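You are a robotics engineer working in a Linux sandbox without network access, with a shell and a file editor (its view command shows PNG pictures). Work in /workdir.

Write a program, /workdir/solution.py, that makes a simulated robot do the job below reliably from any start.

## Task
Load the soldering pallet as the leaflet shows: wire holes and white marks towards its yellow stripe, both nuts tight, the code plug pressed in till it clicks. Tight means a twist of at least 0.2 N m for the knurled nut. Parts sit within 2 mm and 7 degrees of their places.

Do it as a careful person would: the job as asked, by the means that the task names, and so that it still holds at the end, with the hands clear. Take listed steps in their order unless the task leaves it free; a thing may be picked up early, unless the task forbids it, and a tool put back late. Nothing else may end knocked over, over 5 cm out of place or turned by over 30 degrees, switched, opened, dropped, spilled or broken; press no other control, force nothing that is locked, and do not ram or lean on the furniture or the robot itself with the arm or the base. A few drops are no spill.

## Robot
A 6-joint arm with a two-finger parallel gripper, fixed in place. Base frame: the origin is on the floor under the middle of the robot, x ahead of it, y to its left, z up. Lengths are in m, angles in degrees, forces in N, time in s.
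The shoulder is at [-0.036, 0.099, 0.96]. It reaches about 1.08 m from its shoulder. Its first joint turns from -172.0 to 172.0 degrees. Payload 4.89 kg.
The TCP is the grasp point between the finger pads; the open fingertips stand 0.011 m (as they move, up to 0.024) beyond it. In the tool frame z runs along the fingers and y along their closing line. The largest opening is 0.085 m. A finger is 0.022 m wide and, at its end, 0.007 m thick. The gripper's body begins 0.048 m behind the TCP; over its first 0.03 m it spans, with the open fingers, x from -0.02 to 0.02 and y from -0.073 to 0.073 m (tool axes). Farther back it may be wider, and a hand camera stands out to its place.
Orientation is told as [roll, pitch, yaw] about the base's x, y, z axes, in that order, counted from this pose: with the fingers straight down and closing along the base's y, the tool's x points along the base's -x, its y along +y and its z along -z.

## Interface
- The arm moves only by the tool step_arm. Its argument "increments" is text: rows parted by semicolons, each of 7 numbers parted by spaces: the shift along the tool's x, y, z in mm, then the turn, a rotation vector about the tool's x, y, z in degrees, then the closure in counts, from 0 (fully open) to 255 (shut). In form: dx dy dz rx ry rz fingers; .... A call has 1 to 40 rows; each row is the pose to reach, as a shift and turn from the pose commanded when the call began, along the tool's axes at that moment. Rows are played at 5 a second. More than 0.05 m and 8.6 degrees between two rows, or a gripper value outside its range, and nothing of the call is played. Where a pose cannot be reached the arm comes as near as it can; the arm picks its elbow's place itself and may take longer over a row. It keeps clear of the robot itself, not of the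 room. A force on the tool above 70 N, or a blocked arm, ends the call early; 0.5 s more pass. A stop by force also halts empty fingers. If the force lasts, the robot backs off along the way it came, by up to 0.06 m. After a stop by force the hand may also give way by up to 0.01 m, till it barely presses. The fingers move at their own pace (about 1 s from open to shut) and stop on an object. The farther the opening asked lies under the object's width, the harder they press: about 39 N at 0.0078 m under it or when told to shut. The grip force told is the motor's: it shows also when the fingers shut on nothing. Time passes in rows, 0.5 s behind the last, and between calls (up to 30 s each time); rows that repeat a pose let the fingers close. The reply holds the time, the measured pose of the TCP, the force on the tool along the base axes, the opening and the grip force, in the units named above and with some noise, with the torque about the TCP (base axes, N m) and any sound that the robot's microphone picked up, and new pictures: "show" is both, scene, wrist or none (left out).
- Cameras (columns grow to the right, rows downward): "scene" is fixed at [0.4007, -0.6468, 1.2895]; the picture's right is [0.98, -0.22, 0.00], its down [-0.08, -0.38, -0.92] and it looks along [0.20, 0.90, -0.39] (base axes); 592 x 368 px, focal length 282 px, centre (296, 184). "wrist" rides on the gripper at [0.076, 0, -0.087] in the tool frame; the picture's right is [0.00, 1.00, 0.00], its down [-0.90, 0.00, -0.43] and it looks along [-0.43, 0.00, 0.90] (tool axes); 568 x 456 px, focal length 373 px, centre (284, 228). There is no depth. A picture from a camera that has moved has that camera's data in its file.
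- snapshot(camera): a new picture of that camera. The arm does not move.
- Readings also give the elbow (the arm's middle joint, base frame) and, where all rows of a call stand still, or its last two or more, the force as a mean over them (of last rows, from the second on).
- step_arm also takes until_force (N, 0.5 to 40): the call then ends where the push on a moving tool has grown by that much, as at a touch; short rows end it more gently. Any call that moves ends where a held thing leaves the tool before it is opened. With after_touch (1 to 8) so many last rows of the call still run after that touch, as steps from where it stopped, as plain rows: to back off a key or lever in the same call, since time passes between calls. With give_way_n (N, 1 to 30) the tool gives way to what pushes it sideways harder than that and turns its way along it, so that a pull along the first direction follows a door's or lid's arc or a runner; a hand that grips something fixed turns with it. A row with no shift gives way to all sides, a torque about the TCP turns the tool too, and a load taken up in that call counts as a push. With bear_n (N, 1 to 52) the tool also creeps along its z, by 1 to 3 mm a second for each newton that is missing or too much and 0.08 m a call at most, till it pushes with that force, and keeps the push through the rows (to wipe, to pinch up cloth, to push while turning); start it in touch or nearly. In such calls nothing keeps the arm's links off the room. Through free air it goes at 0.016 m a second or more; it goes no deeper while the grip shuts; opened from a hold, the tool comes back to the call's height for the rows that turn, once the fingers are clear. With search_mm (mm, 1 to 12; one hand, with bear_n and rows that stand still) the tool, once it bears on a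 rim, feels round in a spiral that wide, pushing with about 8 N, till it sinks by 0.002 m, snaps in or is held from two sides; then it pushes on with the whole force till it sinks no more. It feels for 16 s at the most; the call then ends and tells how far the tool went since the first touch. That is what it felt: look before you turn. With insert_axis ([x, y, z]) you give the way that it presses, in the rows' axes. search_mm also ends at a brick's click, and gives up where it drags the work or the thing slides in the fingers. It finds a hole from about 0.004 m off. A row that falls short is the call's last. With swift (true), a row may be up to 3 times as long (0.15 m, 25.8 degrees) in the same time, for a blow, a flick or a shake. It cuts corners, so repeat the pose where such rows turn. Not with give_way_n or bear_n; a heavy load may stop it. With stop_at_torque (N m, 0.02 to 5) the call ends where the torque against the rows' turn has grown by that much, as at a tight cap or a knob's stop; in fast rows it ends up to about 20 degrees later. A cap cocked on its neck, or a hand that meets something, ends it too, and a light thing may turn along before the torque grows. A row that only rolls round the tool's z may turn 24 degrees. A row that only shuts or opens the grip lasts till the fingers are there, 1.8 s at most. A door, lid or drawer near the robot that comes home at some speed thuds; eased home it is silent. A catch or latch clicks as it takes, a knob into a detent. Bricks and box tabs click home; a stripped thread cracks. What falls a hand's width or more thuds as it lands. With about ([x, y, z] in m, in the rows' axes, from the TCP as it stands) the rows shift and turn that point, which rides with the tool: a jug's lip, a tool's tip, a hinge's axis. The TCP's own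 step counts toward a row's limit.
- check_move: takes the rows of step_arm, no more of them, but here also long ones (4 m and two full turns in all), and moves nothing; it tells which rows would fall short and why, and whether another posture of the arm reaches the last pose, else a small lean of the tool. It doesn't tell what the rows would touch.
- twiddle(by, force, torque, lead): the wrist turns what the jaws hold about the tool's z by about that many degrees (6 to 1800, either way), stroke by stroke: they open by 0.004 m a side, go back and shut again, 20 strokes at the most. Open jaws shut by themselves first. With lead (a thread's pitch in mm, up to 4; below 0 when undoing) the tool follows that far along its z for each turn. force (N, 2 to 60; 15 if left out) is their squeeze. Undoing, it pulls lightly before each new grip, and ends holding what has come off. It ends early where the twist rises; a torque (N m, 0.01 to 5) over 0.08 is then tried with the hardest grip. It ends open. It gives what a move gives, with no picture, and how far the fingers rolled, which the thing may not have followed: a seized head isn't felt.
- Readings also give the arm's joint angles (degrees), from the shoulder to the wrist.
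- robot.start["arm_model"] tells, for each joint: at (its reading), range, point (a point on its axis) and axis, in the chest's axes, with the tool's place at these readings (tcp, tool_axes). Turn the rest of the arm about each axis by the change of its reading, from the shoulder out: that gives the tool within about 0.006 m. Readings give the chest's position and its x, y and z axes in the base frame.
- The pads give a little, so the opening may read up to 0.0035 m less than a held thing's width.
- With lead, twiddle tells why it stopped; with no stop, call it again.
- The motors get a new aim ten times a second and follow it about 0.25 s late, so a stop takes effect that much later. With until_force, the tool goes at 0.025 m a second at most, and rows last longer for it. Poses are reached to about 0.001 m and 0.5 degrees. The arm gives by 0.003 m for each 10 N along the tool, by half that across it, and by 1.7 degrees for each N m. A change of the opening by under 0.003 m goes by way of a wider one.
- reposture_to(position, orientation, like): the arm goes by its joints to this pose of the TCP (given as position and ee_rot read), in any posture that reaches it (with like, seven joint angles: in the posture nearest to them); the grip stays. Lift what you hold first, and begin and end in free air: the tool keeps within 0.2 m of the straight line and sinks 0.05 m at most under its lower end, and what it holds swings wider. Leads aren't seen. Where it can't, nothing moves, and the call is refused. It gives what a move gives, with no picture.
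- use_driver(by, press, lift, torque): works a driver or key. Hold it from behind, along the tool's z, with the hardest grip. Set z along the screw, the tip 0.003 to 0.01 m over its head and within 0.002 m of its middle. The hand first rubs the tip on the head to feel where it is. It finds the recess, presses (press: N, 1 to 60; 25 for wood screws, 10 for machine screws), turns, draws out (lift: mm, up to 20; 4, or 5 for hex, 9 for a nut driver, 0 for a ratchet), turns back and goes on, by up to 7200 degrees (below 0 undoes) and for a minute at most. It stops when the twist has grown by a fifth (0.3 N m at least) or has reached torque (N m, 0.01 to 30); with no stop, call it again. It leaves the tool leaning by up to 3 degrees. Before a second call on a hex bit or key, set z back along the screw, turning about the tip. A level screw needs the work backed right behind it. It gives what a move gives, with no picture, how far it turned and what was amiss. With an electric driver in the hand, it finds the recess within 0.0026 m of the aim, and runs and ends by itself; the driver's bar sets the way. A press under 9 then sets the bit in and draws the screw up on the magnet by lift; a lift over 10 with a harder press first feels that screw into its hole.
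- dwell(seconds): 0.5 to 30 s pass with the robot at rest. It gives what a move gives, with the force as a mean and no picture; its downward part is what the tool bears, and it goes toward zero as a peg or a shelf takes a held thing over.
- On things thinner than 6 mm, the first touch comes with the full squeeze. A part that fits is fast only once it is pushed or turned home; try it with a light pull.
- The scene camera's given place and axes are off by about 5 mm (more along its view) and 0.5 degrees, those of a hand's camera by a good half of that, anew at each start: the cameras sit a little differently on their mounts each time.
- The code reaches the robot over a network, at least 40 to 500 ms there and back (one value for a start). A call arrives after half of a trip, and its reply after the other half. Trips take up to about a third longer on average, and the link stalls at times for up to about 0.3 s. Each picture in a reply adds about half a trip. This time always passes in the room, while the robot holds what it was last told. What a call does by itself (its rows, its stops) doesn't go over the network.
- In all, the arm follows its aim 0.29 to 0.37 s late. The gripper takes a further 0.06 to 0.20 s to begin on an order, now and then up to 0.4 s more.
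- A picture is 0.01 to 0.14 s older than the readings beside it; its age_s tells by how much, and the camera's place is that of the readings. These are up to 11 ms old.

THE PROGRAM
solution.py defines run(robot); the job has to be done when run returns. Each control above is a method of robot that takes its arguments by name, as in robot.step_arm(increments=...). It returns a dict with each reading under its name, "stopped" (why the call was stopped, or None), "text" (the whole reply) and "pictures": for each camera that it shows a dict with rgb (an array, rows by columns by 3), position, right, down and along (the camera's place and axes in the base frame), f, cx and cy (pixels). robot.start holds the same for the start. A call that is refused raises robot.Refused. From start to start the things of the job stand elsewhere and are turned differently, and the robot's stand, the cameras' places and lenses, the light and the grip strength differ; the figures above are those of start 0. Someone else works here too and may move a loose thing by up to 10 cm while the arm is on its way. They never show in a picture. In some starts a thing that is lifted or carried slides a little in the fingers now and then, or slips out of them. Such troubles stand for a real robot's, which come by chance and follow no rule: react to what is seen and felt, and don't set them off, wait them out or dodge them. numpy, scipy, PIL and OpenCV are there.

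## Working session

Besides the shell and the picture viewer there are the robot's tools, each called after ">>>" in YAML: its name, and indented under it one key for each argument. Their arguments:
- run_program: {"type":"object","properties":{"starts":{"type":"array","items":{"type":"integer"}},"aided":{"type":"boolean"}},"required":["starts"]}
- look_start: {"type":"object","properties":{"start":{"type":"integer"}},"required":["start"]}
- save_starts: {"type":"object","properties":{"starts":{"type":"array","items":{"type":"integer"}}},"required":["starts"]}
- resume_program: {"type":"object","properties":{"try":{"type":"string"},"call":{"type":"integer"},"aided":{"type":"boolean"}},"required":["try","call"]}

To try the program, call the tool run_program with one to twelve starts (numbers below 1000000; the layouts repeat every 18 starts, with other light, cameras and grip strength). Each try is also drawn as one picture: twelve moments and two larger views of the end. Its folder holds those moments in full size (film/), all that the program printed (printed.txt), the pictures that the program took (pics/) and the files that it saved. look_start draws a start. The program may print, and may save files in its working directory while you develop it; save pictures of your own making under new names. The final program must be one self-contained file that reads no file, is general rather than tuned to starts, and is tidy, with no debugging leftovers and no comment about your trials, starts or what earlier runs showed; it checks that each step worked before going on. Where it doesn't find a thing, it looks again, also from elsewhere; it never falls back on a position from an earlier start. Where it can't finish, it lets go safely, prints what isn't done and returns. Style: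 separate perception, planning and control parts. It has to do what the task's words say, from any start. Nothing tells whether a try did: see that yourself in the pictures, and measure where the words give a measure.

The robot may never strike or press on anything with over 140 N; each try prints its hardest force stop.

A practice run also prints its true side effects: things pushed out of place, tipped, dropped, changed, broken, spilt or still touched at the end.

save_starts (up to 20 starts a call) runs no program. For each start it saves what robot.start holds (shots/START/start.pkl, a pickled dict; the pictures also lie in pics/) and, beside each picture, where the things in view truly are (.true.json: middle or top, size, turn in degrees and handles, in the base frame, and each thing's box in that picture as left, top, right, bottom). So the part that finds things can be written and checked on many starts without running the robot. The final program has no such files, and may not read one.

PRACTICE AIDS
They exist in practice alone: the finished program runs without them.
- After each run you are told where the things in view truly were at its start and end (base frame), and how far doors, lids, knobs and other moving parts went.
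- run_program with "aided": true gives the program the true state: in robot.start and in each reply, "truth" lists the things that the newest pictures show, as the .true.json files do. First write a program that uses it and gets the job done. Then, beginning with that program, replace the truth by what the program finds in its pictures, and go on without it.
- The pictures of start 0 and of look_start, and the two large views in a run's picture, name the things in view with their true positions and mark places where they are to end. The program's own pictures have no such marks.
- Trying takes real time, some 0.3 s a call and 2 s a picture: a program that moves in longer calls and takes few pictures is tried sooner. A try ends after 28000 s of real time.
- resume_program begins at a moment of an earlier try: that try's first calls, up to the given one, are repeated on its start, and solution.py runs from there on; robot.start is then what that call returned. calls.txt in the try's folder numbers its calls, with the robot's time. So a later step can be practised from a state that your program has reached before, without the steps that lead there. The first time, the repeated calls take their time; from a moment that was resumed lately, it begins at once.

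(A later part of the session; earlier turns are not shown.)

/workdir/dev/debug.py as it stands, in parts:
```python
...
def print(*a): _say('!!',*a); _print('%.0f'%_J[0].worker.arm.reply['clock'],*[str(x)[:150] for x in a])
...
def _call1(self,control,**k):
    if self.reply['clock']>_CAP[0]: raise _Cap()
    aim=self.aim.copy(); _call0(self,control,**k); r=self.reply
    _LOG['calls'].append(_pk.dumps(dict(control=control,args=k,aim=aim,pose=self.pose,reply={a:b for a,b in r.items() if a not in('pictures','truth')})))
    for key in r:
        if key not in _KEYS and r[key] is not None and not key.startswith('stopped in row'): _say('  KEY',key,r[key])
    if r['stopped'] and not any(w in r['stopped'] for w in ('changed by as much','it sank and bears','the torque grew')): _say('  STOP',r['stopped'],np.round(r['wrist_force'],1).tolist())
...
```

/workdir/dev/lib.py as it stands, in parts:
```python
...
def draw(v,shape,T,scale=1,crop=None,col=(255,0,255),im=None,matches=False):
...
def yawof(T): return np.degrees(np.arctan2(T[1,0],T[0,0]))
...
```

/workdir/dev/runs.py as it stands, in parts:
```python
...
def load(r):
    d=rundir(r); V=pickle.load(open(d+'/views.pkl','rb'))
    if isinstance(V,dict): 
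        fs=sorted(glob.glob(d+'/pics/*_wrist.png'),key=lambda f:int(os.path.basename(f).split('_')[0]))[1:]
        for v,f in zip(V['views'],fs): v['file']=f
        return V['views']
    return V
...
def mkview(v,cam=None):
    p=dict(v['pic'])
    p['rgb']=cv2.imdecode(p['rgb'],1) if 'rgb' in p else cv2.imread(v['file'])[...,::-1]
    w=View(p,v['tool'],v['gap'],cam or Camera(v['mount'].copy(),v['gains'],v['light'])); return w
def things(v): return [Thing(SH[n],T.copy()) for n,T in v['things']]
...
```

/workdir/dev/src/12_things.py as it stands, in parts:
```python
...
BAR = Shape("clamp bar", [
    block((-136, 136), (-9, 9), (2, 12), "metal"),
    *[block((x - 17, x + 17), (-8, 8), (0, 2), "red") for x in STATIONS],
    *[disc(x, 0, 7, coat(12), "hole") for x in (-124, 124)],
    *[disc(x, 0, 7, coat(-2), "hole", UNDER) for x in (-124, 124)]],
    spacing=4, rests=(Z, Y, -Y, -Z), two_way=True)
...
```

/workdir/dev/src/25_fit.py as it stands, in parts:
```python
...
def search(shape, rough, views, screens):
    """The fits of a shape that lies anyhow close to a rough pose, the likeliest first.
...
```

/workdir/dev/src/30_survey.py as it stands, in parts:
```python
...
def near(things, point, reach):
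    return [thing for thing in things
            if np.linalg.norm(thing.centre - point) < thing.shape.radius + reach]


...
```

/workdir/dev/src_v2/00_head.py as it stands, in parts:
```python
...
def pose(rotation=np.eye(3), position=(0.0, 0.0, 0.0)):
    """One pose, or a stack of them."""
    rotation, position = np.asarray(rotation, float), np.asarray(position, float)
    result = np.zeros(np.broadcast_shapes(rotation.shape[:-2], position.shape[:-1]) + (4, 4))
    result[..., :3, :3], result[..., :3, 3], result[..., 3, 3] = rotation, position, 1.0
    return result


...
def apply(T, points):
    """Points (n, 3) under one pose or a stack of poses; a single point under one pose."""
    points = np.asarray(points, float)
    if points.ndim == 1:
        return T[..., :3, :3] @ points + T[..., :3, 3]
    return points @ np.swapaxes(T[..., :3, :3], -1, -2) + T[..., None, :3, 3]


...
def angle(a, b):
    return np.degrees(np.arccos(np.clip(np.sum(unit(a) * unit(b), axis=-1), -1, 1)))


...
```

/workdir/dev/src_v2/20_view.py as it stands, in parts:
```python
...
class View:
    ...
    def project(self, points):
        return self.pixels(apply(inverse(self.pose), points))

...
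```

```bash
cd /workdir; cat > dev/inslog.py <<'E'
import sys,re
for r in sys.argv[2:]:
    name=None; out=[]
    for l in open('/workdir/runs/%s/log.txt'%r):
        m=re.search(r'identify (.*?) v\[',l)
        if m: name=m[1]
        t=float(l.split()[0]) if l.split() and l.split()[0].isdigit() else 0
        if name and re.search(sys.argv[1],name):
            m=re.search(r'touch touch_down off\((\S+) (\S+) (\S+)\)',l)
            if m: out.append('| T%s'%m[3]); t0=t
            m=re.search(r'bear \((\d+),\) off\((\S+) (\S+) (\S+)\)',l)
            if m: out.append('b%s(%s,%s,%s)%.0fs'%(m[1],m[2],m[3],m[4],t-t0)); t0=t
            if 'NOT in' in l: out.append('NOT')
    print(r[-2:],' '.join(out))
E
for k in terminal relay board bar; do echo $k; python3 dev/inslog.py $k 015_start{37,38,39,43,44,46,48,49,51,52}; done
```

```text
terminal
37 | T0.6 | T4.5 b10(0.2,0.3,0.6)6s | T4.4 b10(0.1,-0.9,0.3)6s
38 | T4.8 b10(-0.5,-1.4,0.0)8s NOT | T4.8 b10(-0.0,-0.6,-0.2)7s | T0.2
39 | T4.2 b10(0.3,-0.1,-0.3)6s | T4.7 b10(0.0,0.1,-0.8)4s | T-0.4
43 | T1.1 | T-0.5 | T1.1
44 | T4.5 b10(-0.6,-0.1,-0.8)5s | T-0.5 | T4.1 b10(0.3,-0.6,-0.2)6s
46 | T-0.5 | T-0.3 | T4.6 b10(0.4,0.3,0.1)8s
48 | T-0.1 | T3.2 b8(-1.0,0.4,-1.4)2s | T4.4 b10(-0.1,-0.9,-0.2)7s
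49 | T5.1 b10(0.6,-0.2,0.3)6s | T6.3 b10(0.3,-0.3,0.0)3s | T-0.4
51 | T0.0 | T3.9 b10(0.2,-0.3,-0.5)6s | T-0.4
52 | T-0.2 | T-0.7 | T5.1 b10(0.7,1.0,-0.3)9s
relay
37 | T4.9 b10(0.6,-0.3,0.4)6s | T0.7 | T5.3 b10(0.4,-0.7,0.4)6s NOT
38 | T0.7 | T0.6 | T0.3
39 | T0.1 | T-0.3 | T-0.3
43 | T5.4 b10(0.7,-0.7,0.2)8s | T4.9 b10(0.7,-0.4,0.3)6s | T0.0
44 | T4.9 b10(-0.1,-0.1,0.5)6s | T4.3 b10(-0.6,-0.0,-0.0)6s | T4.3 b10(0.2,0.3,-0.5)9s
46 | T0.1 | T4.0 b10(0.1,-0.2,-0.1)6s | T-0.3
48 | T-0.1 | T0.4 | T0.2
49 | T0.1 | T0.0 | T4.6 b10(-0.5,0.3,-0.1)7s
51 | T4.9 b10(0.2,-0.3,0.4)6s | T-0.0 | T0.1
52 | T0.1 | T0.2 | T0.1
board
37 | T6.4 b10(1.5,-2.5,-4.8)18s NOT | T5.0 b10(0.1,-0.4,-1.6)12s | T8.5 b10(1.7,-4.6,-3.6)18s NOT | T0.0 | T0.1
38 | T0.1 | T-0.0 | T0.2
39 | T0.2 | T5.2 b10(0.2,1.1,-2.1)13s | T3.4 b8(0.1,-0.1,-0.4)2s
43 | T0.3 | T0.3 | T0.6
44 | T4.7 b10(-0.5,0.0,-1.2)7s | T5.6 b10(-0.0,0.2,-4.6)19s | T0.0
46 | T-0.1 | T-0.1 | T-0.2
48 | T-0.2 | T6.1 b10(-0.4,0.8,-1.6)3s | T1.8 b8(-0.5,0.5,-0.4)1s
49 | T0.1 | T0.0 | T5.4 b10(0.3,0.7,-2.1)18s
51 | T-0.0 | T0.2 | T0.3
52 | T0.2 | T0.4 | T0.1
bar
37 | T-0.4
38 | T-0.1
39 | T-0.0
43 | T0.2
44 | T0.1
46 | T0.1
48 | T-0.8
49 | T0.7
51 | T0.5
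52 | T0.1
```

```bash
cd /workdir/dev; cat src/35_scene.py; grep -n "def identify" -A48 src/25_fit.py src/30_survey.py | cut -d- -f3- | head -120
```

```text
# ---- Checking on things --------------------------------------------------------------

def still_there(thing, views, screens, within=6 * MM):
    """False if the views deny that a thing is where it was."""
    fit = refine(thing.shape, thing.pose, views, STANDING, screens)
    moved = np.linalg.norm(apply(fit.pose, thing.shape.middle) - thing.centre)
    return fit.in_view < 0.2 or fit.score > 0.6 and moved < within


def laid_flat(shape, fit, views, screens):
    """The fit, turned onto the nearest face if it looks just as well so."""
    up = shape.nearest_rest(fit.pose)
    if angle(up, Z) > 8:
        return fit
    flat = turned(fit.pose, turn_onto(up, Z), apply(fit.pose, shape.middle))
    flat = refine(shape, flat, views, LYING, screens)
    flat.merit = fit.merit
    return flat if flat.score > fit.score - 0.05 else fit


def toppled(part):
    """The pose that a leaning part will fall into."""
    corners = part.corners
    foot = corners[corners[:, 2] < corners[:, 2].min() + 0.5 * MM].mean(axis=0)
    return turned(part.pose, turn_onto(part.shape.nearest_rest(part.pose), Z), foot)


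def identify(thing, views, screens):
    """The fit of a part in close views, or None; and by how much it beats other ways to lie."""
    shape = thing.shape
    best, *others = search(shape, thing.pose, views, screens)
    lead = best.merit - max([fit.merit for fit in others
                             if shape.turn_between(fit.pose, best.pose) > 25], default=0)
    if best.edges < 0.55 or best.merit < 1.05:
        return None, lead
    return laid_flat(shape, best, views, screens), lead


def find_in_hand(held, view):
    """The fit, in the tool frame, of a part that may have slid between the pads.

    One view hardly shows how far off the part is. So the part is taken to have slid straight
    down, unless that looks wrong and another slide looks right."""
    shape, tool = held.shape, view.tool

    def best(seeds, count, spread, axes):
        order = np.argsort(-agreement(shape, tool @ seeds, [view]))
        fits = [refine(shape, tool @ T, [view], spread, axes=axes)
                for T in [held.pose, *seeds[order[:4 * count:4]]]]
        for fit in fits:
            fit.pose = inverse(tool) @ fit.pose
            moved = np.linalg.norm(apply(fit.pose, shape.corners) - held.corners, axis=1).mean()
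            fit.merit = fit.score - 0.12 * ramp(moved, 0, 3 * MM)
        return max(fits, key=lambda fit: fit.merit)

    down = unit(-tool[2, :3] * [1, 0, 1])
    sunk = best(shifted(held.pose, np.arange(-3, 16, 0.5)[:, None] * MM * down), 2,
                SUNK if shape.radius < 0.03 else SUNK_OR_SWUNG, tool[:3, :3] @ turn_onto(Z, down))
    if sunk.edges > 0.6 or shape is PLUG:
        return sunk
    pivot = pose(position=fingertip(view.gap) * Z)
    slides = np.array(list(product(np.arange(-7.5, 8, 1.5) * MM, [0], np.arange(-3, 13, 1.5) * MM,
                                   np.arange(-42, 43, 6.0))))
    seeds = pivot @ pose(turn(Y, slides[:, 3]), slides[:, :3]) @ inverse(pivot) @ held.pose
    slid = best(seeds, 6, SLID, tool[:3, :3])
    return slid if slid.edges > 0.75 and slid.merit > sunk.merit + 0.35 else sunk


def seen_in_place(place, pallet, views, screens):
    """The fit of a part that the views show in its place, the right way round; else None.

    A single view tells only whether it sits where it should."""
    shape, goal = place.shape, place.on(pallet)
    if len(views) == 1:
        fit = refine(shape, goal, views, STANDING, screens)
        close = distance(fit.pose, goal) < (2.5 if shape is BAR else 1.3) * MM
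        return fit if close and fit.edges > 0.55 and fit.in_view > 0.2 else None
    guesses = [goal]
    if shape.round:
        guesses += [shifted(goal, share * place.entry * Z) for share in (0.3, 0.6)]
    elif len(shape.twins) == 1:
        guesses.append(goal @ pose(turn(Z, 180.0)))
    fit = max((refine(shape, T, views, screens=screens) for T in guesses), key=lambda fit: fit.score)
    return fit if fit.edges > 0.4 and place.takes(fit.pose, pallet) else None


class Scene:
    """What is known about the things on the table."""

    def __init__(self):
        self.pallet = self.table = None
        self.leaflets, self.loose, self.decoys, self.loaded = [], [], [], {}

    @property
    def things(self):
        return [self.pallet] * bool(self.pallet) + self.leaflets + self.loose + [*self.loaded.values()]

    def without(self, thing):
        return [other for other in self.things if other is not thing]

    def screens(self, thing):
        return near(self.without(thing), thing.centre, thing.shape.radius + 0.04)

    def parts(self, shape):
        return [thing for thing in self.loose if thing.shape is shape]

    def open_places(self, shape):
        return [place for place in PLACES if place.shape is shape and place not in self.loaded]

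    def missing(self, shape):
        return len(self.open_places(shape)) - len(self.parts(shape))

    def lying_on(self, thing):
        """The loose parts that lie on a thing."""
        return [other for other in near(self.loose, thing.centre, thing.shape.radius)
                if other.shape in SIGNS and other.centre[2] > thing.centre[2] - 2 * MM
                and other.lies_on(thing)]

    def lying_in(self, place):
        return self.lying_on(Thing(place.shape, place.on(self.pallet)))

    def exposed_near(self, point):
        """The filled places near a point that no other loaded part covers."""
        return [place for place, part in self.loaded.items()
                if np.linalg.norm((part.centre - point)[:2]) < part.shape.radius + 0.06
                and not any(other.centre[2] > part.centre[2] and other.lies_on(part)
                            for other in self.loaded.values())]

    def discard(self, part):
        """Drops a part that isn't there. If pictures had suggested it, they won't do so again."""
        self.loose.remove(part)
        self.decoys += [part] if part.merit else []

    def load(self, place, part):
        """Notes a part as being in its place. A nut or the plug keeps the height that it has."""
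        goal = place.on(self.pallet)
        part.pose = shifted(goal, place.shape.round * (part.pose[2, 3] - goal[2, 3]) * Z)
        self.loose.remove(part)
        self.loaded[place] = part

    def unload(self, place):
        self.loose.append(self.loaded.pop(place))

    def height_over(self, place):
        """How far the part in a place is above its seat."""
        return self.loaded[place].pose[2, 3] - place.on(self.pallet)[2, 3]

    def pallet_shape(self):
        """The shape of the pallet together with the parts that are in it."""
        added = [replace(solid, frame=inverse(self.pallet.pose) @ part.pose @ solid.frame)
                 for part in self.loaded.values() for solid in part.shape.solids]
        return Shape(PALLET.name, PALLET.prisms + added, spacing=5)

    def move_pallet(self, T):
        for thing in self.loaded.values():
            thing.pose = T @ inverse(self.pallet.pose) @ thing.pose
        self.pallet.pose = T

    def follow_pallet(self, views, held):
        """Corrects the pallet's pose, which pushes may have changed. False if it isn't there."""
        T, screens = self.pallet.pose, self.screens(self.pallet) + held
        fit = refine(PALLET, T, views, NUDGED, screens)
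        shoved = refine(PALLET, T, views, STANDING, screens, reaches=(14, 9, 5, 3, 2))
        if shoved.edges > max(fit.edges + 0.1, 0.55):
            fit = shoved
        there = fit.edges > 0.35
        if there and (len(views) > 1 or distance(fit.pose, T) > 0.6 * MM):
            self.move_pallet(fit.pose)
        return there

    def take_stock(self, views, anywhere=False):
        """Drops the things that the views no longer show, and adds those that they do.

        With `anywhere`, parts that are still missing are also sought on things of their colour."""
        middle = self.pallet.pose[:2, 3]
        self.table = self.table or Tabletop(Chart(views, middle - [0.34, 0.58], middle + [0.22, 0.42]))
        chart = Chart(views, self.table.low, self.table.high)
        for thing in list(self.loose):
            showing = best_views(views, thing.centre, 4 if thing.shape.radius < 0.05 else 9)
            if len(showing) > 1 and not still_there(thing, showing, self.screens(thing)):
                self.loose.remove(thing)
        sheets = [apply(leaflet.pose, LEAFLET.bulk.corners) for leaflet in self.leaflets]
        area = self.table.extent & (1 - chart.footprint(sheets, 4 * MM))
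        for shape in FURNISHINGS:
            if not self.parts(shape):
                fit = find_standing(shape, chart, self.things, area)
                self.loose += [Thing(shape, fit.pose)] if fit else []
        for wherever, shape in product(sorted({False, anywhere}), SIGNS):
            if self.missing(shape) > 0:
                self.loose += find_parts(shape, chart, self.missing(shape), self.things, self.decoys,
                                         wherever)
```

```bash
cd /workdir; grep -h -E 'bear \(10' runs/015_start*/log.txt | sed -E 's/ +/ /g; s/F\[[^]]*\]//; s/the tool went since the first touch://; s/stopped in row/S/; s/bear .10,.//' | sort -k9 | awk '{print}' | cut -c1-110 | grep -E 'gap 4[0-9]' ; echo; grep -h -E 'bear \(10' runs/015_start*/log.txt | grep -v -E 'gap 4[0-9]' | sed -E 's/.*touch: \[.*, (.*)\]/\1/' | tr '\n' ' '
```

```text
 677  off(-0.0 0.2 -4.6) [0.0 0.0 1.0]  gap 45.8 None  [0.0004, 0.0003, -0.0044]
 634  off(0.1 -0.4 -1.6) [-0.5 -1.2 -0.2]  gap 45.9 S  [-0.0005, 0.0007, -0.0017]
 567  off(1.5 -2.5 -4.8) [0.2 0.1 2.6]  gap 46.0 None  [-0.0026, -0.0013, -0.005]
 778  off(0.3 0.7 -2.1) [-0.9 -0.0 0.5]  gap 46.0 None  [0.0013, 0.0, -0.0026]
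 849  off(-0.4 0.8 -1.6) [-0.2 -0.2 -0.1]  gap 46.0 S  [0.0002, 0.0, -0.0061]
 656  off(0.2 1.1 -2.1) [-0.6 -0.1 -1.4]  gap 46.0 S  [0.001, -0.0003, -0.0021]
 705  off(1.7 -4.6 -3.6) [0.6 -0.5 -1.9]  gap 46.1 None  [-0.0048, -0.0017, -0.0036]
 606  off(-0.5 0.0 -1.2) [-0.1 -0.6 -0.2]  gap 46.1 S  [-0.0001, 0.0008, -0.0012]

0.0003 0.0002 0.0002 0.0002 -0.0047 0.0002 0.0001 -0.0051 -0.0048 | hardest press of base, trunk or arm so far: 80 N | stops so far: 1 0.0003 | hardest press of base, trunk or arm so far: 80 N | stops so far: 1 -0.0051 0.0002 0.0002 0.0001 0.0 0.0002 0.0001 0.0002 0.0001 -0.0056 0.0002 0.0002 0.0003 0.0002 
```

```bash
cd /workdir/dev; export OMP_NUM_THREADS=1 OPENBLAS_NUM_THREADS=1; grep -n "^def search" -A42 src/*.py | cut -d- -f3- ; cat > /tmp/a.py <<'E'
import sys; sys.path.insert(0,'/workdir/dev')
from runs import *
V=load('015_start43'); ts=things(V[116]); bar=[t for t in ts if t.shape is BAR][0]
scr=near([t for t in ts if t is not bar],bar.centre,bar.shape.radius+.04)
ims=[]
for ids in ((116,117,118),(145,146,147)):
    vs=[mkview(V[i]) for i in ids]
    fs=search(BAR,bar.pose,vs,scr)
    for f in fs[:4]: print('e%.2f a%.2f m%.2f'%(f.edges,f.area,f.merit),apply(f.pose,BAR.middle).round(4),angle(f.pose[:3,2],Z).round(0),yawof(f.pose).round(1))
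    ims.append(np.hstack([draw(v,BAR,fs[0].pose) for v in vs]))
cv2.imwrite('/tmp/o.png',cv2.resize(np.vstack(ims),None,fx=.8,fy=.8,interpolation=cv2.INTER_AREA))
E
python3 /tmp/a.py
```

```text
src/25_fit.py:237:def search(shape, rough, views, screens):
    """The fits of a shape that lies anyhow close to a rough pose, the likeliest first.

    For a board or the bar, the rough pose also tells along which line the x axis lies."""
    point, centring = apply(rough, shape.middle), pose(position=-shape.middle)
    guesses, tumbled = [rough], Rotation.random(150, 0).as_matrix()
    resting = [resting_turns(shape, up) for up in shape.rests]
    if shape in (BOARD, BAR):
        across = unit(np.cross(Z, rough[:3, 0]))
        level = np.column_stack([rough[:3, 0], across, np.cross(rough[:3, 0], across)])
        ways = level @ turn(Z, np.array([0.0] if shape is BAR else [0.0, 180.0]))
        tumbled = np.concatenate([way @ turn(X, np.arange(15.0, 360, 30)) for way in ways])
        resting = [ways @ turn(X, np.degrees(np.arctan2(up[1], up[2]))) for up in shape.rests]
        guesses += list(pose(np.concatenate(resting), point) @ centring)
    for turns in resting + [tumbled]:
        seeds, scores = climb(shape, pose(turns, point) @ centring, views, 5 * MM, 0, rounds=5, tries=8)
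        free = turns is tumbled
        seeds = best_apart(shape, seeds, scores, 8 if free else 2)
        guesses += list(climb(shape, seeds, views, 3 * MM, 15, freedom=ANYHOW if free else ON_A_FACE)[0])
    fits = rank(shape, guesses, views, screens)
    seeds, scores = climb(shape, look_alikes(shape, fits[0].pose), views, 1.5 * MM, 0, rounds=5)
    fits += rank(shape, seeds[np.argsort(-scores)[:4]], views, screens)
    fits = rank(shape, best_apart(shape, np.array([fit.pose for fit in fits]),
                                  np.array([fit.merit for fit in fits]), 4), views, screens)
    if shape.radius > 0.1:
        slides = pose(position=np.arange(-28, 29, 4)[:, None] * MM * X)
        fits[0] = rank(shape, fits[0].pose @ slides, views, screens)[0]
    return fits


e0.74 a0.26 m1.05 [0.5167 0.4258 0.7489] 87.0 -103.7
e0.57 a0.17 m0.77 [0.5183 0.4254 0.749 ] 91.0 -103.6
e0.38 a0.06 m0.44 [0.5174 0.425  0.7483] 31.0 -103.7
e0.28 a-0.12 m0.19 [0.5213 0.4248 0.7521] 3.0 -103.6
e0.78 a0.26 m1.08 [0.5169 0.4259 0.7489] 86.0 76.3
e0.57 a0.16 m0.76 [0.5184 0.4255 0.749 ] 91.0 -103.7
e0.65 a0.06 m0.72 [0.5173 0.425  0.7481] 27.0 -103.7
e0.29 a0.03 m0.32 [0.5215 0.4212 0.7613] 53.0 -103.7
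```

View /tmp/o.png

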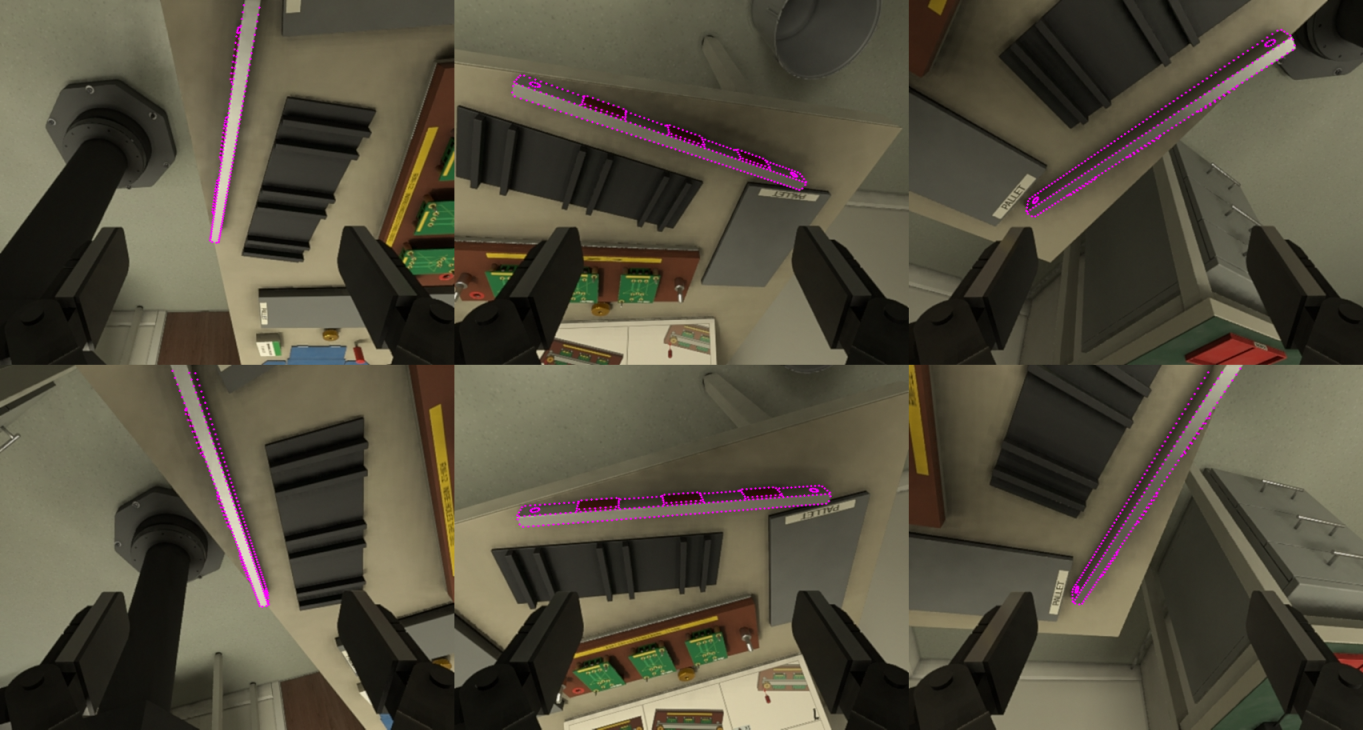

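```bash
cd /workdir; cat runs/01[1-5]_start*/log.txt | grep -E 'identify' | grep -v NONE | sed -E 's/.*identify (.*) v\[.*lead (\S+) e(\S+) a(\S+) .*/\1;\3;\4/' | python3 -c "
import sys,numpy as np,collections
d=collections.defaultdict(list)
for l in sys.stdin:
    n,e,a=l.strip().split(';'); d[n].append((float(e),float(a)))
for n,v in d.items():
    v=np.array(v); s=np.sort(v.sum(1)); print(n,len(v),'score low',s[:6].round(2),'edges low',np.sort(v[:,0])[:5])
"; grep -h 'NONE' runs/01[1-5]_start*/log.txt | cut -c1-150; grep -n "^def rank" -A22 dev/src/25_fit.py
```

```text
screw terminal 81 score low [1.64 1.66 1.66 1.67 1.68 1.68] edges low [0.77 0.78 0.8  0.81 0.82]
relay 68 score low [1.23 1.24 1.29 1.33 1.34 1.34] edges low [0.77 0.77 0.78 0.78 0.79]
board 97 score low [1.44 1.48 1.49 1.49 1.5  1.5 ] edges low [0.88 0.88 0.89 0.9  0.9 ]
knurled nut 75 score low [1.42 1.45 1.45 1.46 1.46 1.49] edges low [0.72 0.72 0.74 0.74 0.75]
clamp bar 38 score low [1.01 1.01 1.07 1.08 1.3  1.39] edges low [0.71 0.72 0.73 0.73 0.76]
code plug 13 score low [1.45 1.47 1.48 1.48 1.52 1.54] edges low [0.7  0.74 0.75 0.75 0.76]
   885 identify board v[130, 131, 132] lead 0.01 NONE  true:(-184.4 -359.6 -24.4) tilt 0/157 yaw -90.0/3.5
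   924 identify board v[138, 139, 140] lead 0.04 NONE  true:(-20.0 -55.5 -11.0) tilt 0/65 yaw -90.0/0.0
  1004 identify board v[159, 160, 161] lead 0.15 NONE  true:(81.4 -377.5 -17.8) tilt 0/0 yaw -90.0/-97.9
  1348 identify knurled nut v[207, 208, 209] lead 0.17 NONE 
  1381 identify knurled nut v[215, 216, 217] lead 0.01 NONE 
  1414 identify knurled nut v[223, 224, 225] lead 0.10 NONE 
   927 identify knurled nut v[108, 109, 110] lead 0.31 NONE  true:(15.8 72.8 -6.4) tilt 102/78 yaw 81.0/-104.5
  1137 identify knurled nut v[129, 130, 131] lead 0.01 NONE 
  1179 identify knurled nut v[137, 138, 139] lead 0.06 NONE 
  1218 identify knurled nut v[145, 146, 147] lead 0.01 NONE 
  1261 identify knurled nut v[153, 154, 155] lead 0.13 NONE 
  1393 identify knurled nut v[181, 182, 183] lead 0.01 NONE 
  1436 identify knurled nut v[189, 190, 191] lead 0.08 NONE 
  1480 identify knurled nut v[197, 198, 199] lead 0.06 NONE  true:(15.3 -53.4 -1.8) tilt 102/68 yaw 81.0/-90.4
   254 identify clamp bar v[38, 39, 40] lead -0.01 NONE  true:(-0.1 0.0 -0.0) tilt 0/3 yaw 0.0/-180.0
   294 identify clamp bar v[47, 48, 49] lead 0.21 NONE  true:(182.2 135.8 13.6) tilt 0/9 yaw 0.0/-87.2
   381 identify board v[35, 36, 37] lead 0.06 NONE  true:(-39.5 9.5 -0.8) tilt 0/0 yaw 32.0/30.8
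   396 identify board v[38, 39, 40] lead 0.08 NONE  true:(-39.5 9.5 -0.8) tilt 0/0 yaw 32.0/30.8
   925 identify clamp bar v[116, 117, 118] lead 0.28 NONE  true:(-1.0 -0.5 -0.6) tilt 90/97 yaw 76.0/-103.8
   932 identify knurled nut v[126, 127, 128] lead 0.08 NONE  true:(70.0 -494.0 -34.2) tilt 0/28 yaw 150.0/-2.3
222:def rank(shape, poses, views, screens=()):
223-    """Fits from these first guesses, the likeliest first."""
224-    fits = [refine(shape, T, views, screens=screens) for T in poses]
225-    usual = max(np.median([fit.shown for fit in fits]), 1e-9)
226-    for fit in fits:
227-        sunk = max(TABLE - apply(fit.pose, shape.corners)[:, 2].min(),
228-                   *[thing.depth(apply(fit.pose, shape.spots.points)).max() for thing in screens], 0)
229-        heart = apply(fit.pose, shape.middle) + np.outer([0, 3 * MM], Z)
230-        buried = any(thing.depth(heart).max() > 2 * MM for thing in screens)
231-        lying = angle(shape.rests @ fit.pose[:3, :3].T, Z).min() < 5
232-        fit.merit = (fit.edges + fit.area * min(fit.shown / usual, 1.1) + 0.04 * lying - buried
233-                     - 0.04 * np.clip(sunk / MM - 1.5, 0, 10))
234-    return sorted(fits, key=lambda fit: -fit.merit)
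235-
236-
237-def search(shape, rough, views, screens):
238-    """The fits of a shape that lies anyhow close to a rough pose, the likeliest first.
239-
240-    For a board or the bar, the rough pose also tells along which line the x axis lies."""
241-    point, centring = apply(rough, shape.middle), pose(position=-shape.middle)
242-    guesses, tumbled = [rough], Rotation.random(150, 0).as_matrix()
243-    resting = [resting_turns(shape, up) for up in shape.rests]
244-    if shape in (BOARD, BAR):
```

```bash
cd /workdir/dev; export OMP_NUM_THREADS=1 OPENBLAS_NUM_THREADS=1; cat > /tmp/a.py <<'E'
import sys,re; sys.path.insert(0,'/workdir/dev')
from runs import *
for f in sorted(glob.glob('/workdir/runs/01[1-5]_start*/log.txt')):
    r=f.split('/')[-2]; V=None
    for l in open(f):
        m=re.search(r'identify (.*) v\[(.*)\] lead \S+ NONE(.*)',l)
        if not m: continue
        try:
            V=V or load(r); ids=list(map(int,m[2].split(','))); ts=things(V[ids[0]]); vs=[mkview(V[i]) for i in ids]
        except Exception as e: print(r,'skip',e); continue
        c=[t for t in ts if t.shape.name==m[1]]
        t=min(c,key=lambda t:sum(np.linalg.norm(v.project(t.centre)-[284,176]) for v in vs))
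        scr=near([x for x in ts if x is not t],t.centre,t.shape.radius+.04)
        b=search(t.shape,t.pose,vs,scr)[0]
        print(r,m[1],ids[0],'e%.2f a%.2f m%.2f sum %.2f'%(b.edges,b.area,b.merit,b.edges+b.merit),m[3][:30])
E
python3 /tmp/a.py; grep -n "metal" src/*.py | head
```

```text
013_start15 board 130 e0.15 a-0.16 m-0.27 sum -0.12   true:(-184.4 -359.6 -24.4) t
013_start15 board 138 e0.17 a-0.48 m-0.49 sum -0.32   true:(-20.0 -55.5 -11.0) til
013_start15 board 159 e0.21 a-0.88 m-0.54 sum -0.33   true:(81.4 -377.5 -17.8) til
013_start15 knurled nut 207 e0.50 a0.79 m0.95 sum 1.45  
013_start15 knurled nut 215 e0.33 a0.61 m0.83 sum 1.17  
013_start15 knurled nut 223 e0.37 a0.71 m0.81 sum 1.18  
013_start6 knurled nut 108 e0.75 a0.18 m0.58 sum 1.32   true:(15.8 72.8 -6.4) tilt 1
013_start6 knurled nut 129 e0.41 a0.73 m0.92 sum 1.34  
013_start6 knurled nut 137 e0.38 a0.52 m0.61 sum 0.99  
013_start6 knurled nut 145 e0.22 a0.63 m0.66 sum 0.88  
013_start6 knurled nut 153 e0.25 a0.63 m0.81 sum 1.06  
013_start6 knurled nut 181 e0.22 a0.37 m0.35 sum 0.57  
013_start6 knurled nut 189 e0.40 a0.44 m0.68 sum 1.07  
013_start6 knurled nut 197 e0.79 a0.71 m0.82 sum 1.60   true:(15.3 -53.4 -1.8) tilt 
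014_start4 clamp bar 38 e0.66 a0.69 m1.40 sum 2.06   true:(-0.1 0.0 -0.0) tilt 0/
014_start4 clamp bar 47 e0.83 a0.19 m0.94 sum 1.77   true:(182.2 135.8 13.6) tilt
014_start5 board 35 e0.42 a0.59 m1.04 sum 1.47   true:(-39.5 9.5 -0.8) tilt 0
014_start5 board 38 e0.57 a0.76 m1.40 sum 1.97   true:(-39.5 9.5 -0.8) tilt 0
015_start43 clamp bar 116 e0.74 a0.26 m1.05 sum 1.79   true:(-1.0 -0.5 -0.6) tilt 9
015_start51 knurled nut 126 e0.31 a0.62 m0.81 sum 1.12   true:(70.0 -494.0 -34.2) til
src/12_things.py:15:    *[disc(x + dx, y, 6.3, (20, 31), "metal")
src/12_things.py:19:    *[disc(*stud, 12, (20, 32.8), "metal") for stud in STUDS],
src/12_things.py:20:    *[disc(*stud, 5.6, (32.8, 52), "metal") for stud in STUDS]], spacing=5)
src/12_things.py:49:    block((-136, 136), (-9, 9), (2, 12), "metal"),
src/20_view.py:103:        "metal": neutral * np.maximum(ridge, narrow) * ramp(light, 0.4, 0.7),
src/30_survey.py:124:SIGNS = {BAR: Sign(("metal",), (0.012, 0.025), (0.272, 0.016), 0.01, 2),
```

```bash
cd /workdir/dev; sed -n 70,150p src/20_view.py; grep -n "^def agreement" -B2 -A40 src/25_fit.py | cut -d- -f2-; sed -n 44,56p src/12_things.py
```

```text
        """A morphological filter whose window has that size on the table."""
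        side = int(np.clip(size * view.f / reach, 3, 120)) | 1
        return cv2.morphologyEx(image, operation, np.ones((side, side), np.uint8))

    # White, grey and black look a little blue beside the warm table.
    neutral = ramp(-chroma(blur(rgb, 1.2)).imag, 0.025, 0.065) * ramp(strength, 0.34, 0.22)
    black = ramp(light, 0.9, 0.6) * np.maximum(
        neutral, ramp(light, 0.35, 0.2) * ramp(strength, 0.34, 0.22))
    green, blue = hue(185, 48, 0.08, 0.24), hue(-107, 25, 0.18, 0.42)

    needed = 0.48 - 0.25 * ramp(light, 0.7, 1.2)
    red = hue(18, 26, 0.65 * needed, 1.35 * needed)

    needed = 0.3 + 0.12 * ramp(light, 1.0, 0.5) - 0.15 * ramp(light, 1.2, 1.8)
    gold = hue(82, 26, needed - 0.12, needed + 0.12)
    glare = ramp(view.rgb[..., 0].astype(np.float32), 225, 245)
    sheen = neutral * ramp(light, 1.15, 1.35) * filtered(gold, cv2.MORPH_DILATE, 16 * MM)

    ridge = ramp(light / (filtered(light, cv2.MORPH_OPEN, 32 * MM) + 0.02), 1.05, 1.25)
    narrow = 1 - filtered(neutral, cv2.MORPH_OPEN, 32 * MM)

    greenness = np.maximum(-tint.real, 0)
    greenness_around = filtered(greenness, cv2.MORPH_CLOSE, 7 * MM)
    return {
        "green": green, "blue": blue, "red": red, "black": black,
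        "gold": np.maximum(gold, 0.7 * np.maximum(glare, sheen)),
        "brown": hue(36, 26, 0.08, 0.18) * ramp(strength, 0.7, 0.55),
        "near blue": neutral * filtered(blue, cv2.MORPH_DILATE, 12 * MM),
        "hole": ramp(light / (filtered(light, cv2.MORPH_CLOSE, 10 * MM) + 0.02), 0.85, 0.55),
        "bore": (ramp(greenness / (greenness_around + 0.01), 0.85, 0.55)
                 * ramp(greenness_around, 0.12, 0.24)),
        "grey": neutral * ramp(light, 0.2, 0.45),
        "white": neutral * ramp(light, 0.5, 0.9),
        "metal": neutral * np.maximum(ridge, narrow) * ramp(light, 0.4, 0.7),
        "shank": 0.5 - 0.5 * red,
        "rest": np.maximum(black, 0.5 * green),
        "table": (1 - neutral) * (1 - 0.5 * ramp(strength, 0.1, 0.2)),
        "sheet": 0.6 - 0.6 * (1 - neutral) * ramp(strength, 0.2, 0.1),
        "pin": np.float32(0.5)}


class View:
    """A picture of the hand camera, with the tool pose that it was taken from."""

    def __init__(self, picture, tool, gap, camera):
        self.camera, self.tool, self.gap, self.f = camera, tool, gap, float(picture["f"])
        self.centre = float(picture["cx"]) - 0.5, float(picture["cy"]) - 0.5
        self.rgb = np.ascontiguousarray(picture["rgb"], np.uint8)

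    @property
    def pose(self):
        return self.tool @ self.camera.mount

    @property
    def eye(self):
        return self.pose[:3, 3]

    def pixels(self, local):
        """Where points given in the camera's frame appear."""
        scale = self.f / np.maximum(local[..., 2], 0.01)
        return np.stack([local[..., i] * scale + self.centre[i] for i in (0, 1)], axis=-1)

    def project(self, points):
        return self.pixels(apply(inverse(self.pose), points))

    @cached_property
    def clear(self):
        """1 where the fingers are not in the way."""
        mask = np.ones(self.rgb.shape[:2], np.uint8)
        knuckles = [(np.array([-0.02, side * 0.04 - 0.035, -0.07]),
                     np.array([0.02, side * 0.04 + 0.035, -0.045])) for side in (-1, 1)]
        for low, high in finger_boxes(self.gap) + knuckles:
            corners = np.array(list(product(*zip(low, high))))
            pixels = self.pixels(apply(inverse(self.camera.mount), corners))
            cv2.fillConvexPoly(mask, cv2.convexHull(np.round(pixels).astype(np.int32)), 0)
        return cv2.erode(mask, np.ones((7, 7), np.uint8), borderValue=0)

    @cached_property
    def _paints(self):
        """A byte for each paint and pixel; 128 says nothing."""
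        return {name: (128.5 + (254 * sure - 127) * self.clear).astype(np.uint8)


29:def agreement(shape, poses, views, most=400):
    """For each pose, roughly: the area that looks as the shape would, less the area that doesn't."""
    score, shown, backs = np.zeros(len(poses)), np.zeros(len(poses)), inverse(poses)
    for view in views:
        rows = (inverse(view.pose) @ poses)[:, :3].reshape(-1, 4).astype(np.float32)
        eyes = (backs @ view.pose[:, 3]).astype(np.float32)
        for paint, (points, planes) in samples(shape, most).items():
            local = np.swapaxes((rows @ points).reshape(len(poses), 3, -1), 1, 2)
            weights = np.maximum(eyes @ planes, 0) / np.maximum(local[..., 2], 0.05)
            score += np.sum(weights * view.evidence(paint, view.pixels(local)), axis=1)
            shown += weights.sum(axis=1)
    sunk = TABLE - 1.2 * MM - apply(poses, shape.corners)[..., 2].min(axis=1)
    return score - shown * 0.04 * np.maximum(sunk / MM, 0)


def unhidden(shape, T, points, view, screens):
    """Which of a shape's points the view shows, past the fingers, itself and other things."""
    world = apply(T, points)
    seen = lookup(view.clear, view.project(world)[None])[0] > 0
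    seen[seen] = ~shape.hides(points[seen], apply(inverse(T), view.eye))
    for thing in screens:
        seen[seen] = ~thing.hides(world[seen], view.eye)
    return seen


def coverage(shape, T, views, screens=()):
    """Agreeing less disagreeing area, the area shown, and the area that faces the views."""
    spots, totals = shape.spots, np.zeros(3)
    for view in views:
        facing = np.sum(unit(apply(inverse(T), view.eye) - spots.points) * spots.normals, axis=1)
        weights = np.maximum(facing, 0) * spots.areas
        seen = (facing > 0) & unhidden(shape, T, spots.points, view, screens)
        for paint in np.unique(spots.paints[seen]):
            mine = seen & (spots.paints == paint)
            pixels = view.project(apply(T, spots.points[mine]))
            totals[0] += weights[mine] @ view.evidence(paint, pixels[None])[0]
        totals[1:] += weights[seen].sum(), weights.sum()
    return totals


def climb(shape, poses, views, shift, spin, rounds=14, tries=24, most=400, freedom=ANYHOW):
    *[disc(x, y, hole, coat(1.6, 2), "hole") for x, y, _, hole in BOARD_HOLES],
    *[disc(x, -y, hole, coat(0), "hole", UNDER) for x, y, _, hole in BOARD_HOLES]],
    spacing=3, rests=(Z, -Z))

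BAR = Shape("clamp bar", [
    block((-136, 136), (-9, 9), (2, 12), "metal"),
    *[block((x - 17, x + 17), (-8, 8), (0, 2), "red") for x in STATIONS],
    *[disc(x, 0, 7, coat(12), "hole") for x in (-124, 124)],
    *[disc(x, 0, 7, coat(-2), "hole", UNDER) for x in (-124, 124)]],
    spacing=4, rests=(Z, Y, -Y, -Z), two_way=True)

NUT = Shape("knurled nut", [
    disc(0, 0, 26, (4.8, 12.7), "gold"), disc(0, 0, 13.7, (0, 4.8), "gold"),
```

```bash
cd /workdir/dev; export OMP_NUM_THREADS=1 OPENBLAS_NUM_THREADS=1; grep -E 'stock|identify' ../runs/014_start4/log.txt | cut -c1-150 | sed -n 1,14p; grep -h -o -E ' bar:[0-9.]+' ../runs/01[1-5]_start*/log.txt | sort | uniq -c | awk '{printf "%s ",$2}'; grep -n "^def find_parts" -A50 src/30_survey.py | cut -d- -f2-
```

```text
    47 stock v1-8 bar:1.66 board:1.64 board:1.63 board:1.63 nut:1.78 nut:1.69 terminal:1.93 terminal:1.59 terminal:1.49 relay:1.40 relay:1.31 relay:1.
    89 identify board v[14, 15, 16] lead 0.19 e0.95 a0.70 at (-112.6 38.4 13.5) tilt 0  true:(0.4 0.3 -0.5) tilt 0/0 yaw 92.0/91.9
   143 identify board v[21, 22, 23] lead 0.22 e0.92 a0.58 at (-115.5 118.2 13.6) tilt 0  true:(-0.5 0.2 -0.4) tilt 0/0 yaw -88.0/-87.9
   195 identify board v[28, 29, 30] lead 0.20 e0.93 a0.71 at (-109.7 -41.7 13.6) tilt 0  true:(0.3 0.3 -0.4) tilt 0/0 yaw -88.0/-88.0
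   254 identify clamp bar v[38, 39, 40] lead -0.01 NONE  true:(-0.1 0.0 -0.0) tilt 0/3 yaw 0.0/-180.0
   277 stock v43-46 nut:1.78 nut:1.69 terminal:1.93 terminal:1.59 terminal:1.49 relay:1.40 relay:1.31 relay:1.30 plug:1.40 bar:1.27 missing []
   294 identify clamp bar v[47, 48, 49] lead 0.21 NONE  true:(182.2 135.8 13.6) tilt 0/9 yaw 0.0/-87.2
   321 stock v52-55 nut:1.78 nut:1.69 terminal:1.93 terminal:1.59 terminal:1.49 relay:1.40 relay:1.31 relay:1.30 plug:1.40 bar:0.96 missing []
   342 identify clamp bar v[56, 57, 58] lead 0.20 e0.72 a0.69 at (-43.9 -197.0 20.9) tilt 0  true:(-0.0 -0.1 -0.1) tilt 0/0 yaw 0.0/0.0
   381 stock v62-65 nut:1.78 nut:1.69 terminal:1.93 terminal:1.59 terminal:1.49 relay:1.40 relay:1.31 relay:1.30 plug:1.40 bar:1.77 missing []
   402 identify clamp bar v[66, 67, 68] lead 0.15 e0.71 a0.68 at (-60.3 -251.1 20.8) tilt 0  true:(-0.4 -0.3 -0.2) tilt 0/0 yaw 3.0/-176.9
   465 identify knurled nut v[76, 77, 78] lead 0.36 e0.81 a0.92 at (-102.5 -154.4 5.7) tilt 0  true:(0.4 0.2 -0.3) tilt 0/0 yaw -34.0/14.0
   585 identify knurled nut v[86, 87, 88] lead 0.40 e0.85 a0.88 at (-6.5 124.1 51.0) tilt 0  true:(0.3 -0.3 -1.0) tilt 0/0 yaw -78.0/14.4
   599 identify knurled nut v[89, 90, 91] lead 0.43 e0.86 a0.89 at (120.1 -251.4 5.9) tilt 0  true:(-0.0 0.2 -0.1) tilt 0/0 yaw 115.0/116.6
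bar:0.82 bar:0.96 bar:1.27 bar:1.45 bar:1.46 bar:1.55 bar:1.61 bar:1.62 bar:1.63 bar:1.64 bar:1.65 bar:1.66 bar:1.71 bar:1.72 bar:1.73 bar:1.74 bar:1.75 bar:1.76 bar:1.77 bar:1.86 bar:1.88 bar:1.91 bar:1.93 bar:1.94 bar:1.99 bar:2.01 bar:2.07 161:def find_parts(shape, chart, count, known, decoys=(), anywhere=False):
    """Up to `count` parts of one kind that are neither known already nor known to be decoys."""
    sign, area, found = SIGNS[shape], unexplained(shape, chart, known, anywhere), []

    def apart(point, things, by):
        return all(np.linalg.norm(point - thing.centre) > by for thing in things if thing.shape is shape)

    for T in likely_places(shape, chart, area, count + 2, known, anywhere):
        point, views = T[:3, 3], best_views(chart.views, T[:3, 3], 9 if shape is BAR else 4)
        if views and apart(point, found, min(sign.size[1], 0.03)):
            rough = T @ pose(position=-shape.middle)
            fit = search(shape, rough, views, near(known, point, shape.radius + 0.03))[0]
            found.append(Thing(shape, fit.pose, fit.merit))
    kept = []
    for thing in sorted(found, key=lambda thing: -thing.merit):
        if (thing.merit > 0.8 and chart.at(area, thing.centre) and apart(thing.centre, decoys, 6 * MM)
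                and apart(thing.centre, known + kept, 0.7 * min(sign.size))):
            kept.append(thing)
    return kept[:count]


class Surface:
    """A level surface that parts may be set down on, from a mask of its free cells."""

    def __init__(self, grid, free, height):
        self.grid = grid
        self.room = cv2.distanceTransform(np.pad(free, 1), cv2.DIST_L2, 5)[1:-1, 1:-1] * grid.CELL
        spots = grid.cells[::5, ::5][self.room[::5, ::5] > 0.025]
        self.spots = np.c_[spots, np.full(len(spots), height)]

    def space(self, points):
        """How far points are from the nearest thing, seen from above."""
        return self.grid.at(self.room, points)


class Tabletop(Grid):
    """How far the table reaches, and where it is bare."""

    def __init__(self, chart):
        super().__init__(chart.low, chart.high)
        layer = blur(chart.layer(("table",), 0.0), 2)
        areas = piece_areas(layer > 0.85)
        cells = self.cells[areas >= 0.15 * areas.max()]
        corners = np.array(list(product(*zip(cells.min(axis=0), cells.max(axis=0)))))
        self.extent = self.footprint([corners], 6 * MM)
        self.bare = (layer > 0.5) & self.extent

    def free_surfaces(self, things):
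        """The bare table between the things, and the free tops of the two blocks."""
        corners = np.vstack([thing.corners for thing in things])
        levels = [(TABLE, self.bare & self.footprint([corners[corners[:, 2] < TABLE + 4 * MM]], 0))]
```

```bash
cd /workdir/dev; export OMP_NUM_THREADS=1 OPENBLAS_NUM_THREADS=1; cp -r src src_v3; grep -n "class Thing" -A28 src/*.py | cut -d- -f3-; grep -n "1\.35" src/*.py; cat t_drop.py | head -60; cat t_plan.py | head -40
```

```text
src/10_shapes.py:174:class Thing:
    """A shape at a place."""
    shape: Shape
    pose: np.ndarray
    merit: float = 0.0      # how well the pictures bear it out
    fast: bool = False      # a nut that is tight, or a plug that has clicked

    @property
    def centre(self):
        return apply(self.pose, self.shape.middle)

    @property
    def corners(self):
        return apply(self.pose, self.shape.corners)

    def hides(self, points, eye):
        back = inverse(self.pose)
        return self.shape.hides(apply(back, points), apply(back, eye))

    def lies_on(self, other):
        """Whether this thing is in the way of lifting the other."""
        spots = other.shape.spots
        hidden = self.hides(apply(other.pose, spots.points), other.centre + 5 * Z)
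        upward = np.maximum(spots.normals @ other.pose[2, :3], 0) * spots.areas
        return self is not other and upward @ hidden > 25 * MM ** 2

    def depth(self, points):
        """How far points lie inside the thing; below zero outside."""
        local = apply(inverse(self.pose), points)
src/12_things.py:23:    block((-11.35, 11.35), (-6, 6), (0, 16.6), "green"),
src/20_view.py:81:    red = hue(18, 26, 0.65 * needed, 1.35 * needed)
src/20_view.py:86:    sheen = neutral * ramp(light, 1.15, 1.35) * filtered(gold, cv2.MORPH_DILATE, 16 * MM)
src/80_job.py:124:            if self.worker.planner.failures_at(part) >= 3 and part.merit < 1.35:
from t_plan import *
import t_plan
seed=int(sys.argv[1]); rng=np.random.default_rng(seed)
def drop(sc,sh,up,xy,yaw):
    T=pose(turn(Z,yaw)@turn_onto(up,Z),[*xy,0])@pose(position=-sh.middle); T[2,3]+=TABLE-apply(T,sh.corners)[:,2].min()
    pts=sh.spots.points
    for h in (0,.008,.015,.020):
        U=shifted(T,h*Z); P=apply(U,pts); obs=obstacles_of(sc.things)
        if clearance(P[None],0.,obs,.01)[0]>-.0003:
            if h==0 or min(o.gaps(np.r_[xy,TABLE+h-.001][None])[0] for o in obs)<0: return U
            return None
for n in range(int(sys.argv[2])):
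    s=SETS[rng.integers(18)]; sc,pl=world(s); k=rng.integers(*eval(sys.argv[3])); place=PLACES[k]
    if not all(len(sc.parts(sh))==len(sc.open_places(sh)) for sh in SIGNS): continue
    for p in PLACES[:k]:
        t=sc.parts(p.shape)[0]; t.pose=p.on(sc.pallet); sc.load(p,t)
    part=sc.parts(place.shape)[0]; sc.loose.remove(part); sh=part.shape
    while True:
        up=sh.rests[rng.integers(len(sh.rests))]
        if sh is PLUG and up[2]==1: continue
        on=rng.random()<.5
        off=rng.uniform([-.05,-.14],[.05,.14]) if on else rng.uniform([-.22,-.35],[.1,.28])
        U=drop(sc,sh,up,sc.pallet.pose[:2,3]+off,rng.uniform(0,360))
        if U is not None: break
    part.pose=U; sc.loose.append(part); print(s,k,mm(part.centre-sc.pallet.pose[:3,3]),'up',up.astype(int),end='')
    solve(sc,pl,part,place,True)
from runs import *
import resource
cal=pickle.load(open('/workdir/data/cal.pkl','rb'))
def desc(p,sh):
    t=p.start@p.grip; e=p.end@p.grip; tip=apply(p.grip,fingertip(p.width)*Z)*1000
    j=KIN.solve(e)[0][5]
    return '%s c%.1f w%.0f%s tip(%.0f,%.0f,%.1f) tilt%.0f>%.0f play%.0f/%.0f j%.0f'%('D' if p.pallet is not None else 'A%.0f@%.0f'%(angle(p.end[:3,2],Z),(apply(p.end,sh.corners)[:,2].min()-TABLE)*1000),p.cost,p.width*1000,' SKIM'*bool(p.skims),*tip,angle(t[:3,2],-Z),angle(e[:3,2],-Z),p.play*1000,p.end_play*1000,j)
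def rested(sh,T):
    T2=toppled(Thing(sh,T))
    if sh is BAR and angle(T[:3,2],Z)<75: T2=turned(T,turn_onto(T[:3,2],Z),apply(T,sh.middle))
    T2[2,3]+=apply(T,sh.corners)[:,2].min()-apply(T2,sh.corners)[:,2].min(); return T2
def world(s):
    global KIN
    d=dataset(s); W=pickle.load(open('/workdir/data/world_%d.pkl'%s,'rb')); sc=Scene()
    for n,T in W[0]:
        t=Thing(SH[n],T)
        if t.shape is PALLET: sc.pallet=t
        elif t.shape is LEAFLET: sc.leaflets.append(t)
        else: sc.loose.append(t)
    tb=Tabletop.__new__(Tabletop); Grid.__init__(tb,W[2],W[3]); tb.bare=W[1]; sc.table=tb
    KIN=Kinematics(d['start']); return sc,Planner(Mover(KIN),[])
def solve(sc,pl,part,place,always=False):
    sh=part.shape; t0=time.time(); msg=[]; tilt=angle(part.pose[:3,2],Z); p=None
    aside=lambda o: pl.aside(o,sc.without(o),sc.table.free_surfaces(sc.without(o)))
    for k in range(6):
        way=[o for o in sc.lying_on(part)+sc.lying_in(place) if o is not part]
        if way:
            o=way[0]; p=aside(o); msg.append('[%s %s]'%(o.shape.name,p and desc(p,o.shape)))
            if not p: break
            o.pose=rested(o.shape,p.end); continue
        p=pl.direct(part,place,sc.pallet,sc.without(part))
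        q=aside(part) if not p or p.cost>3 else None
        if not p or q and q.cost+1+k<p.cost:
            if p: msg.append('(%.1f)'%p.cost)
            p=q
        if p is None: msg.append('NONE'); break
        msg.append(desc(p,sh))
        if p.pallet is not None: part.pose=place.on(sc.pallet); sc.load(place,part); break
        part.pose=rested(sh,p.end)
    if always or len(msg)>1 or not p or p.cost>2 or time.time()-t0>5: print(' ',sh.name.split()[-1],'t%.0f'%tilt,' | '.join(msg),'%.1fs'%(time.time()-t0),flush=True)
```

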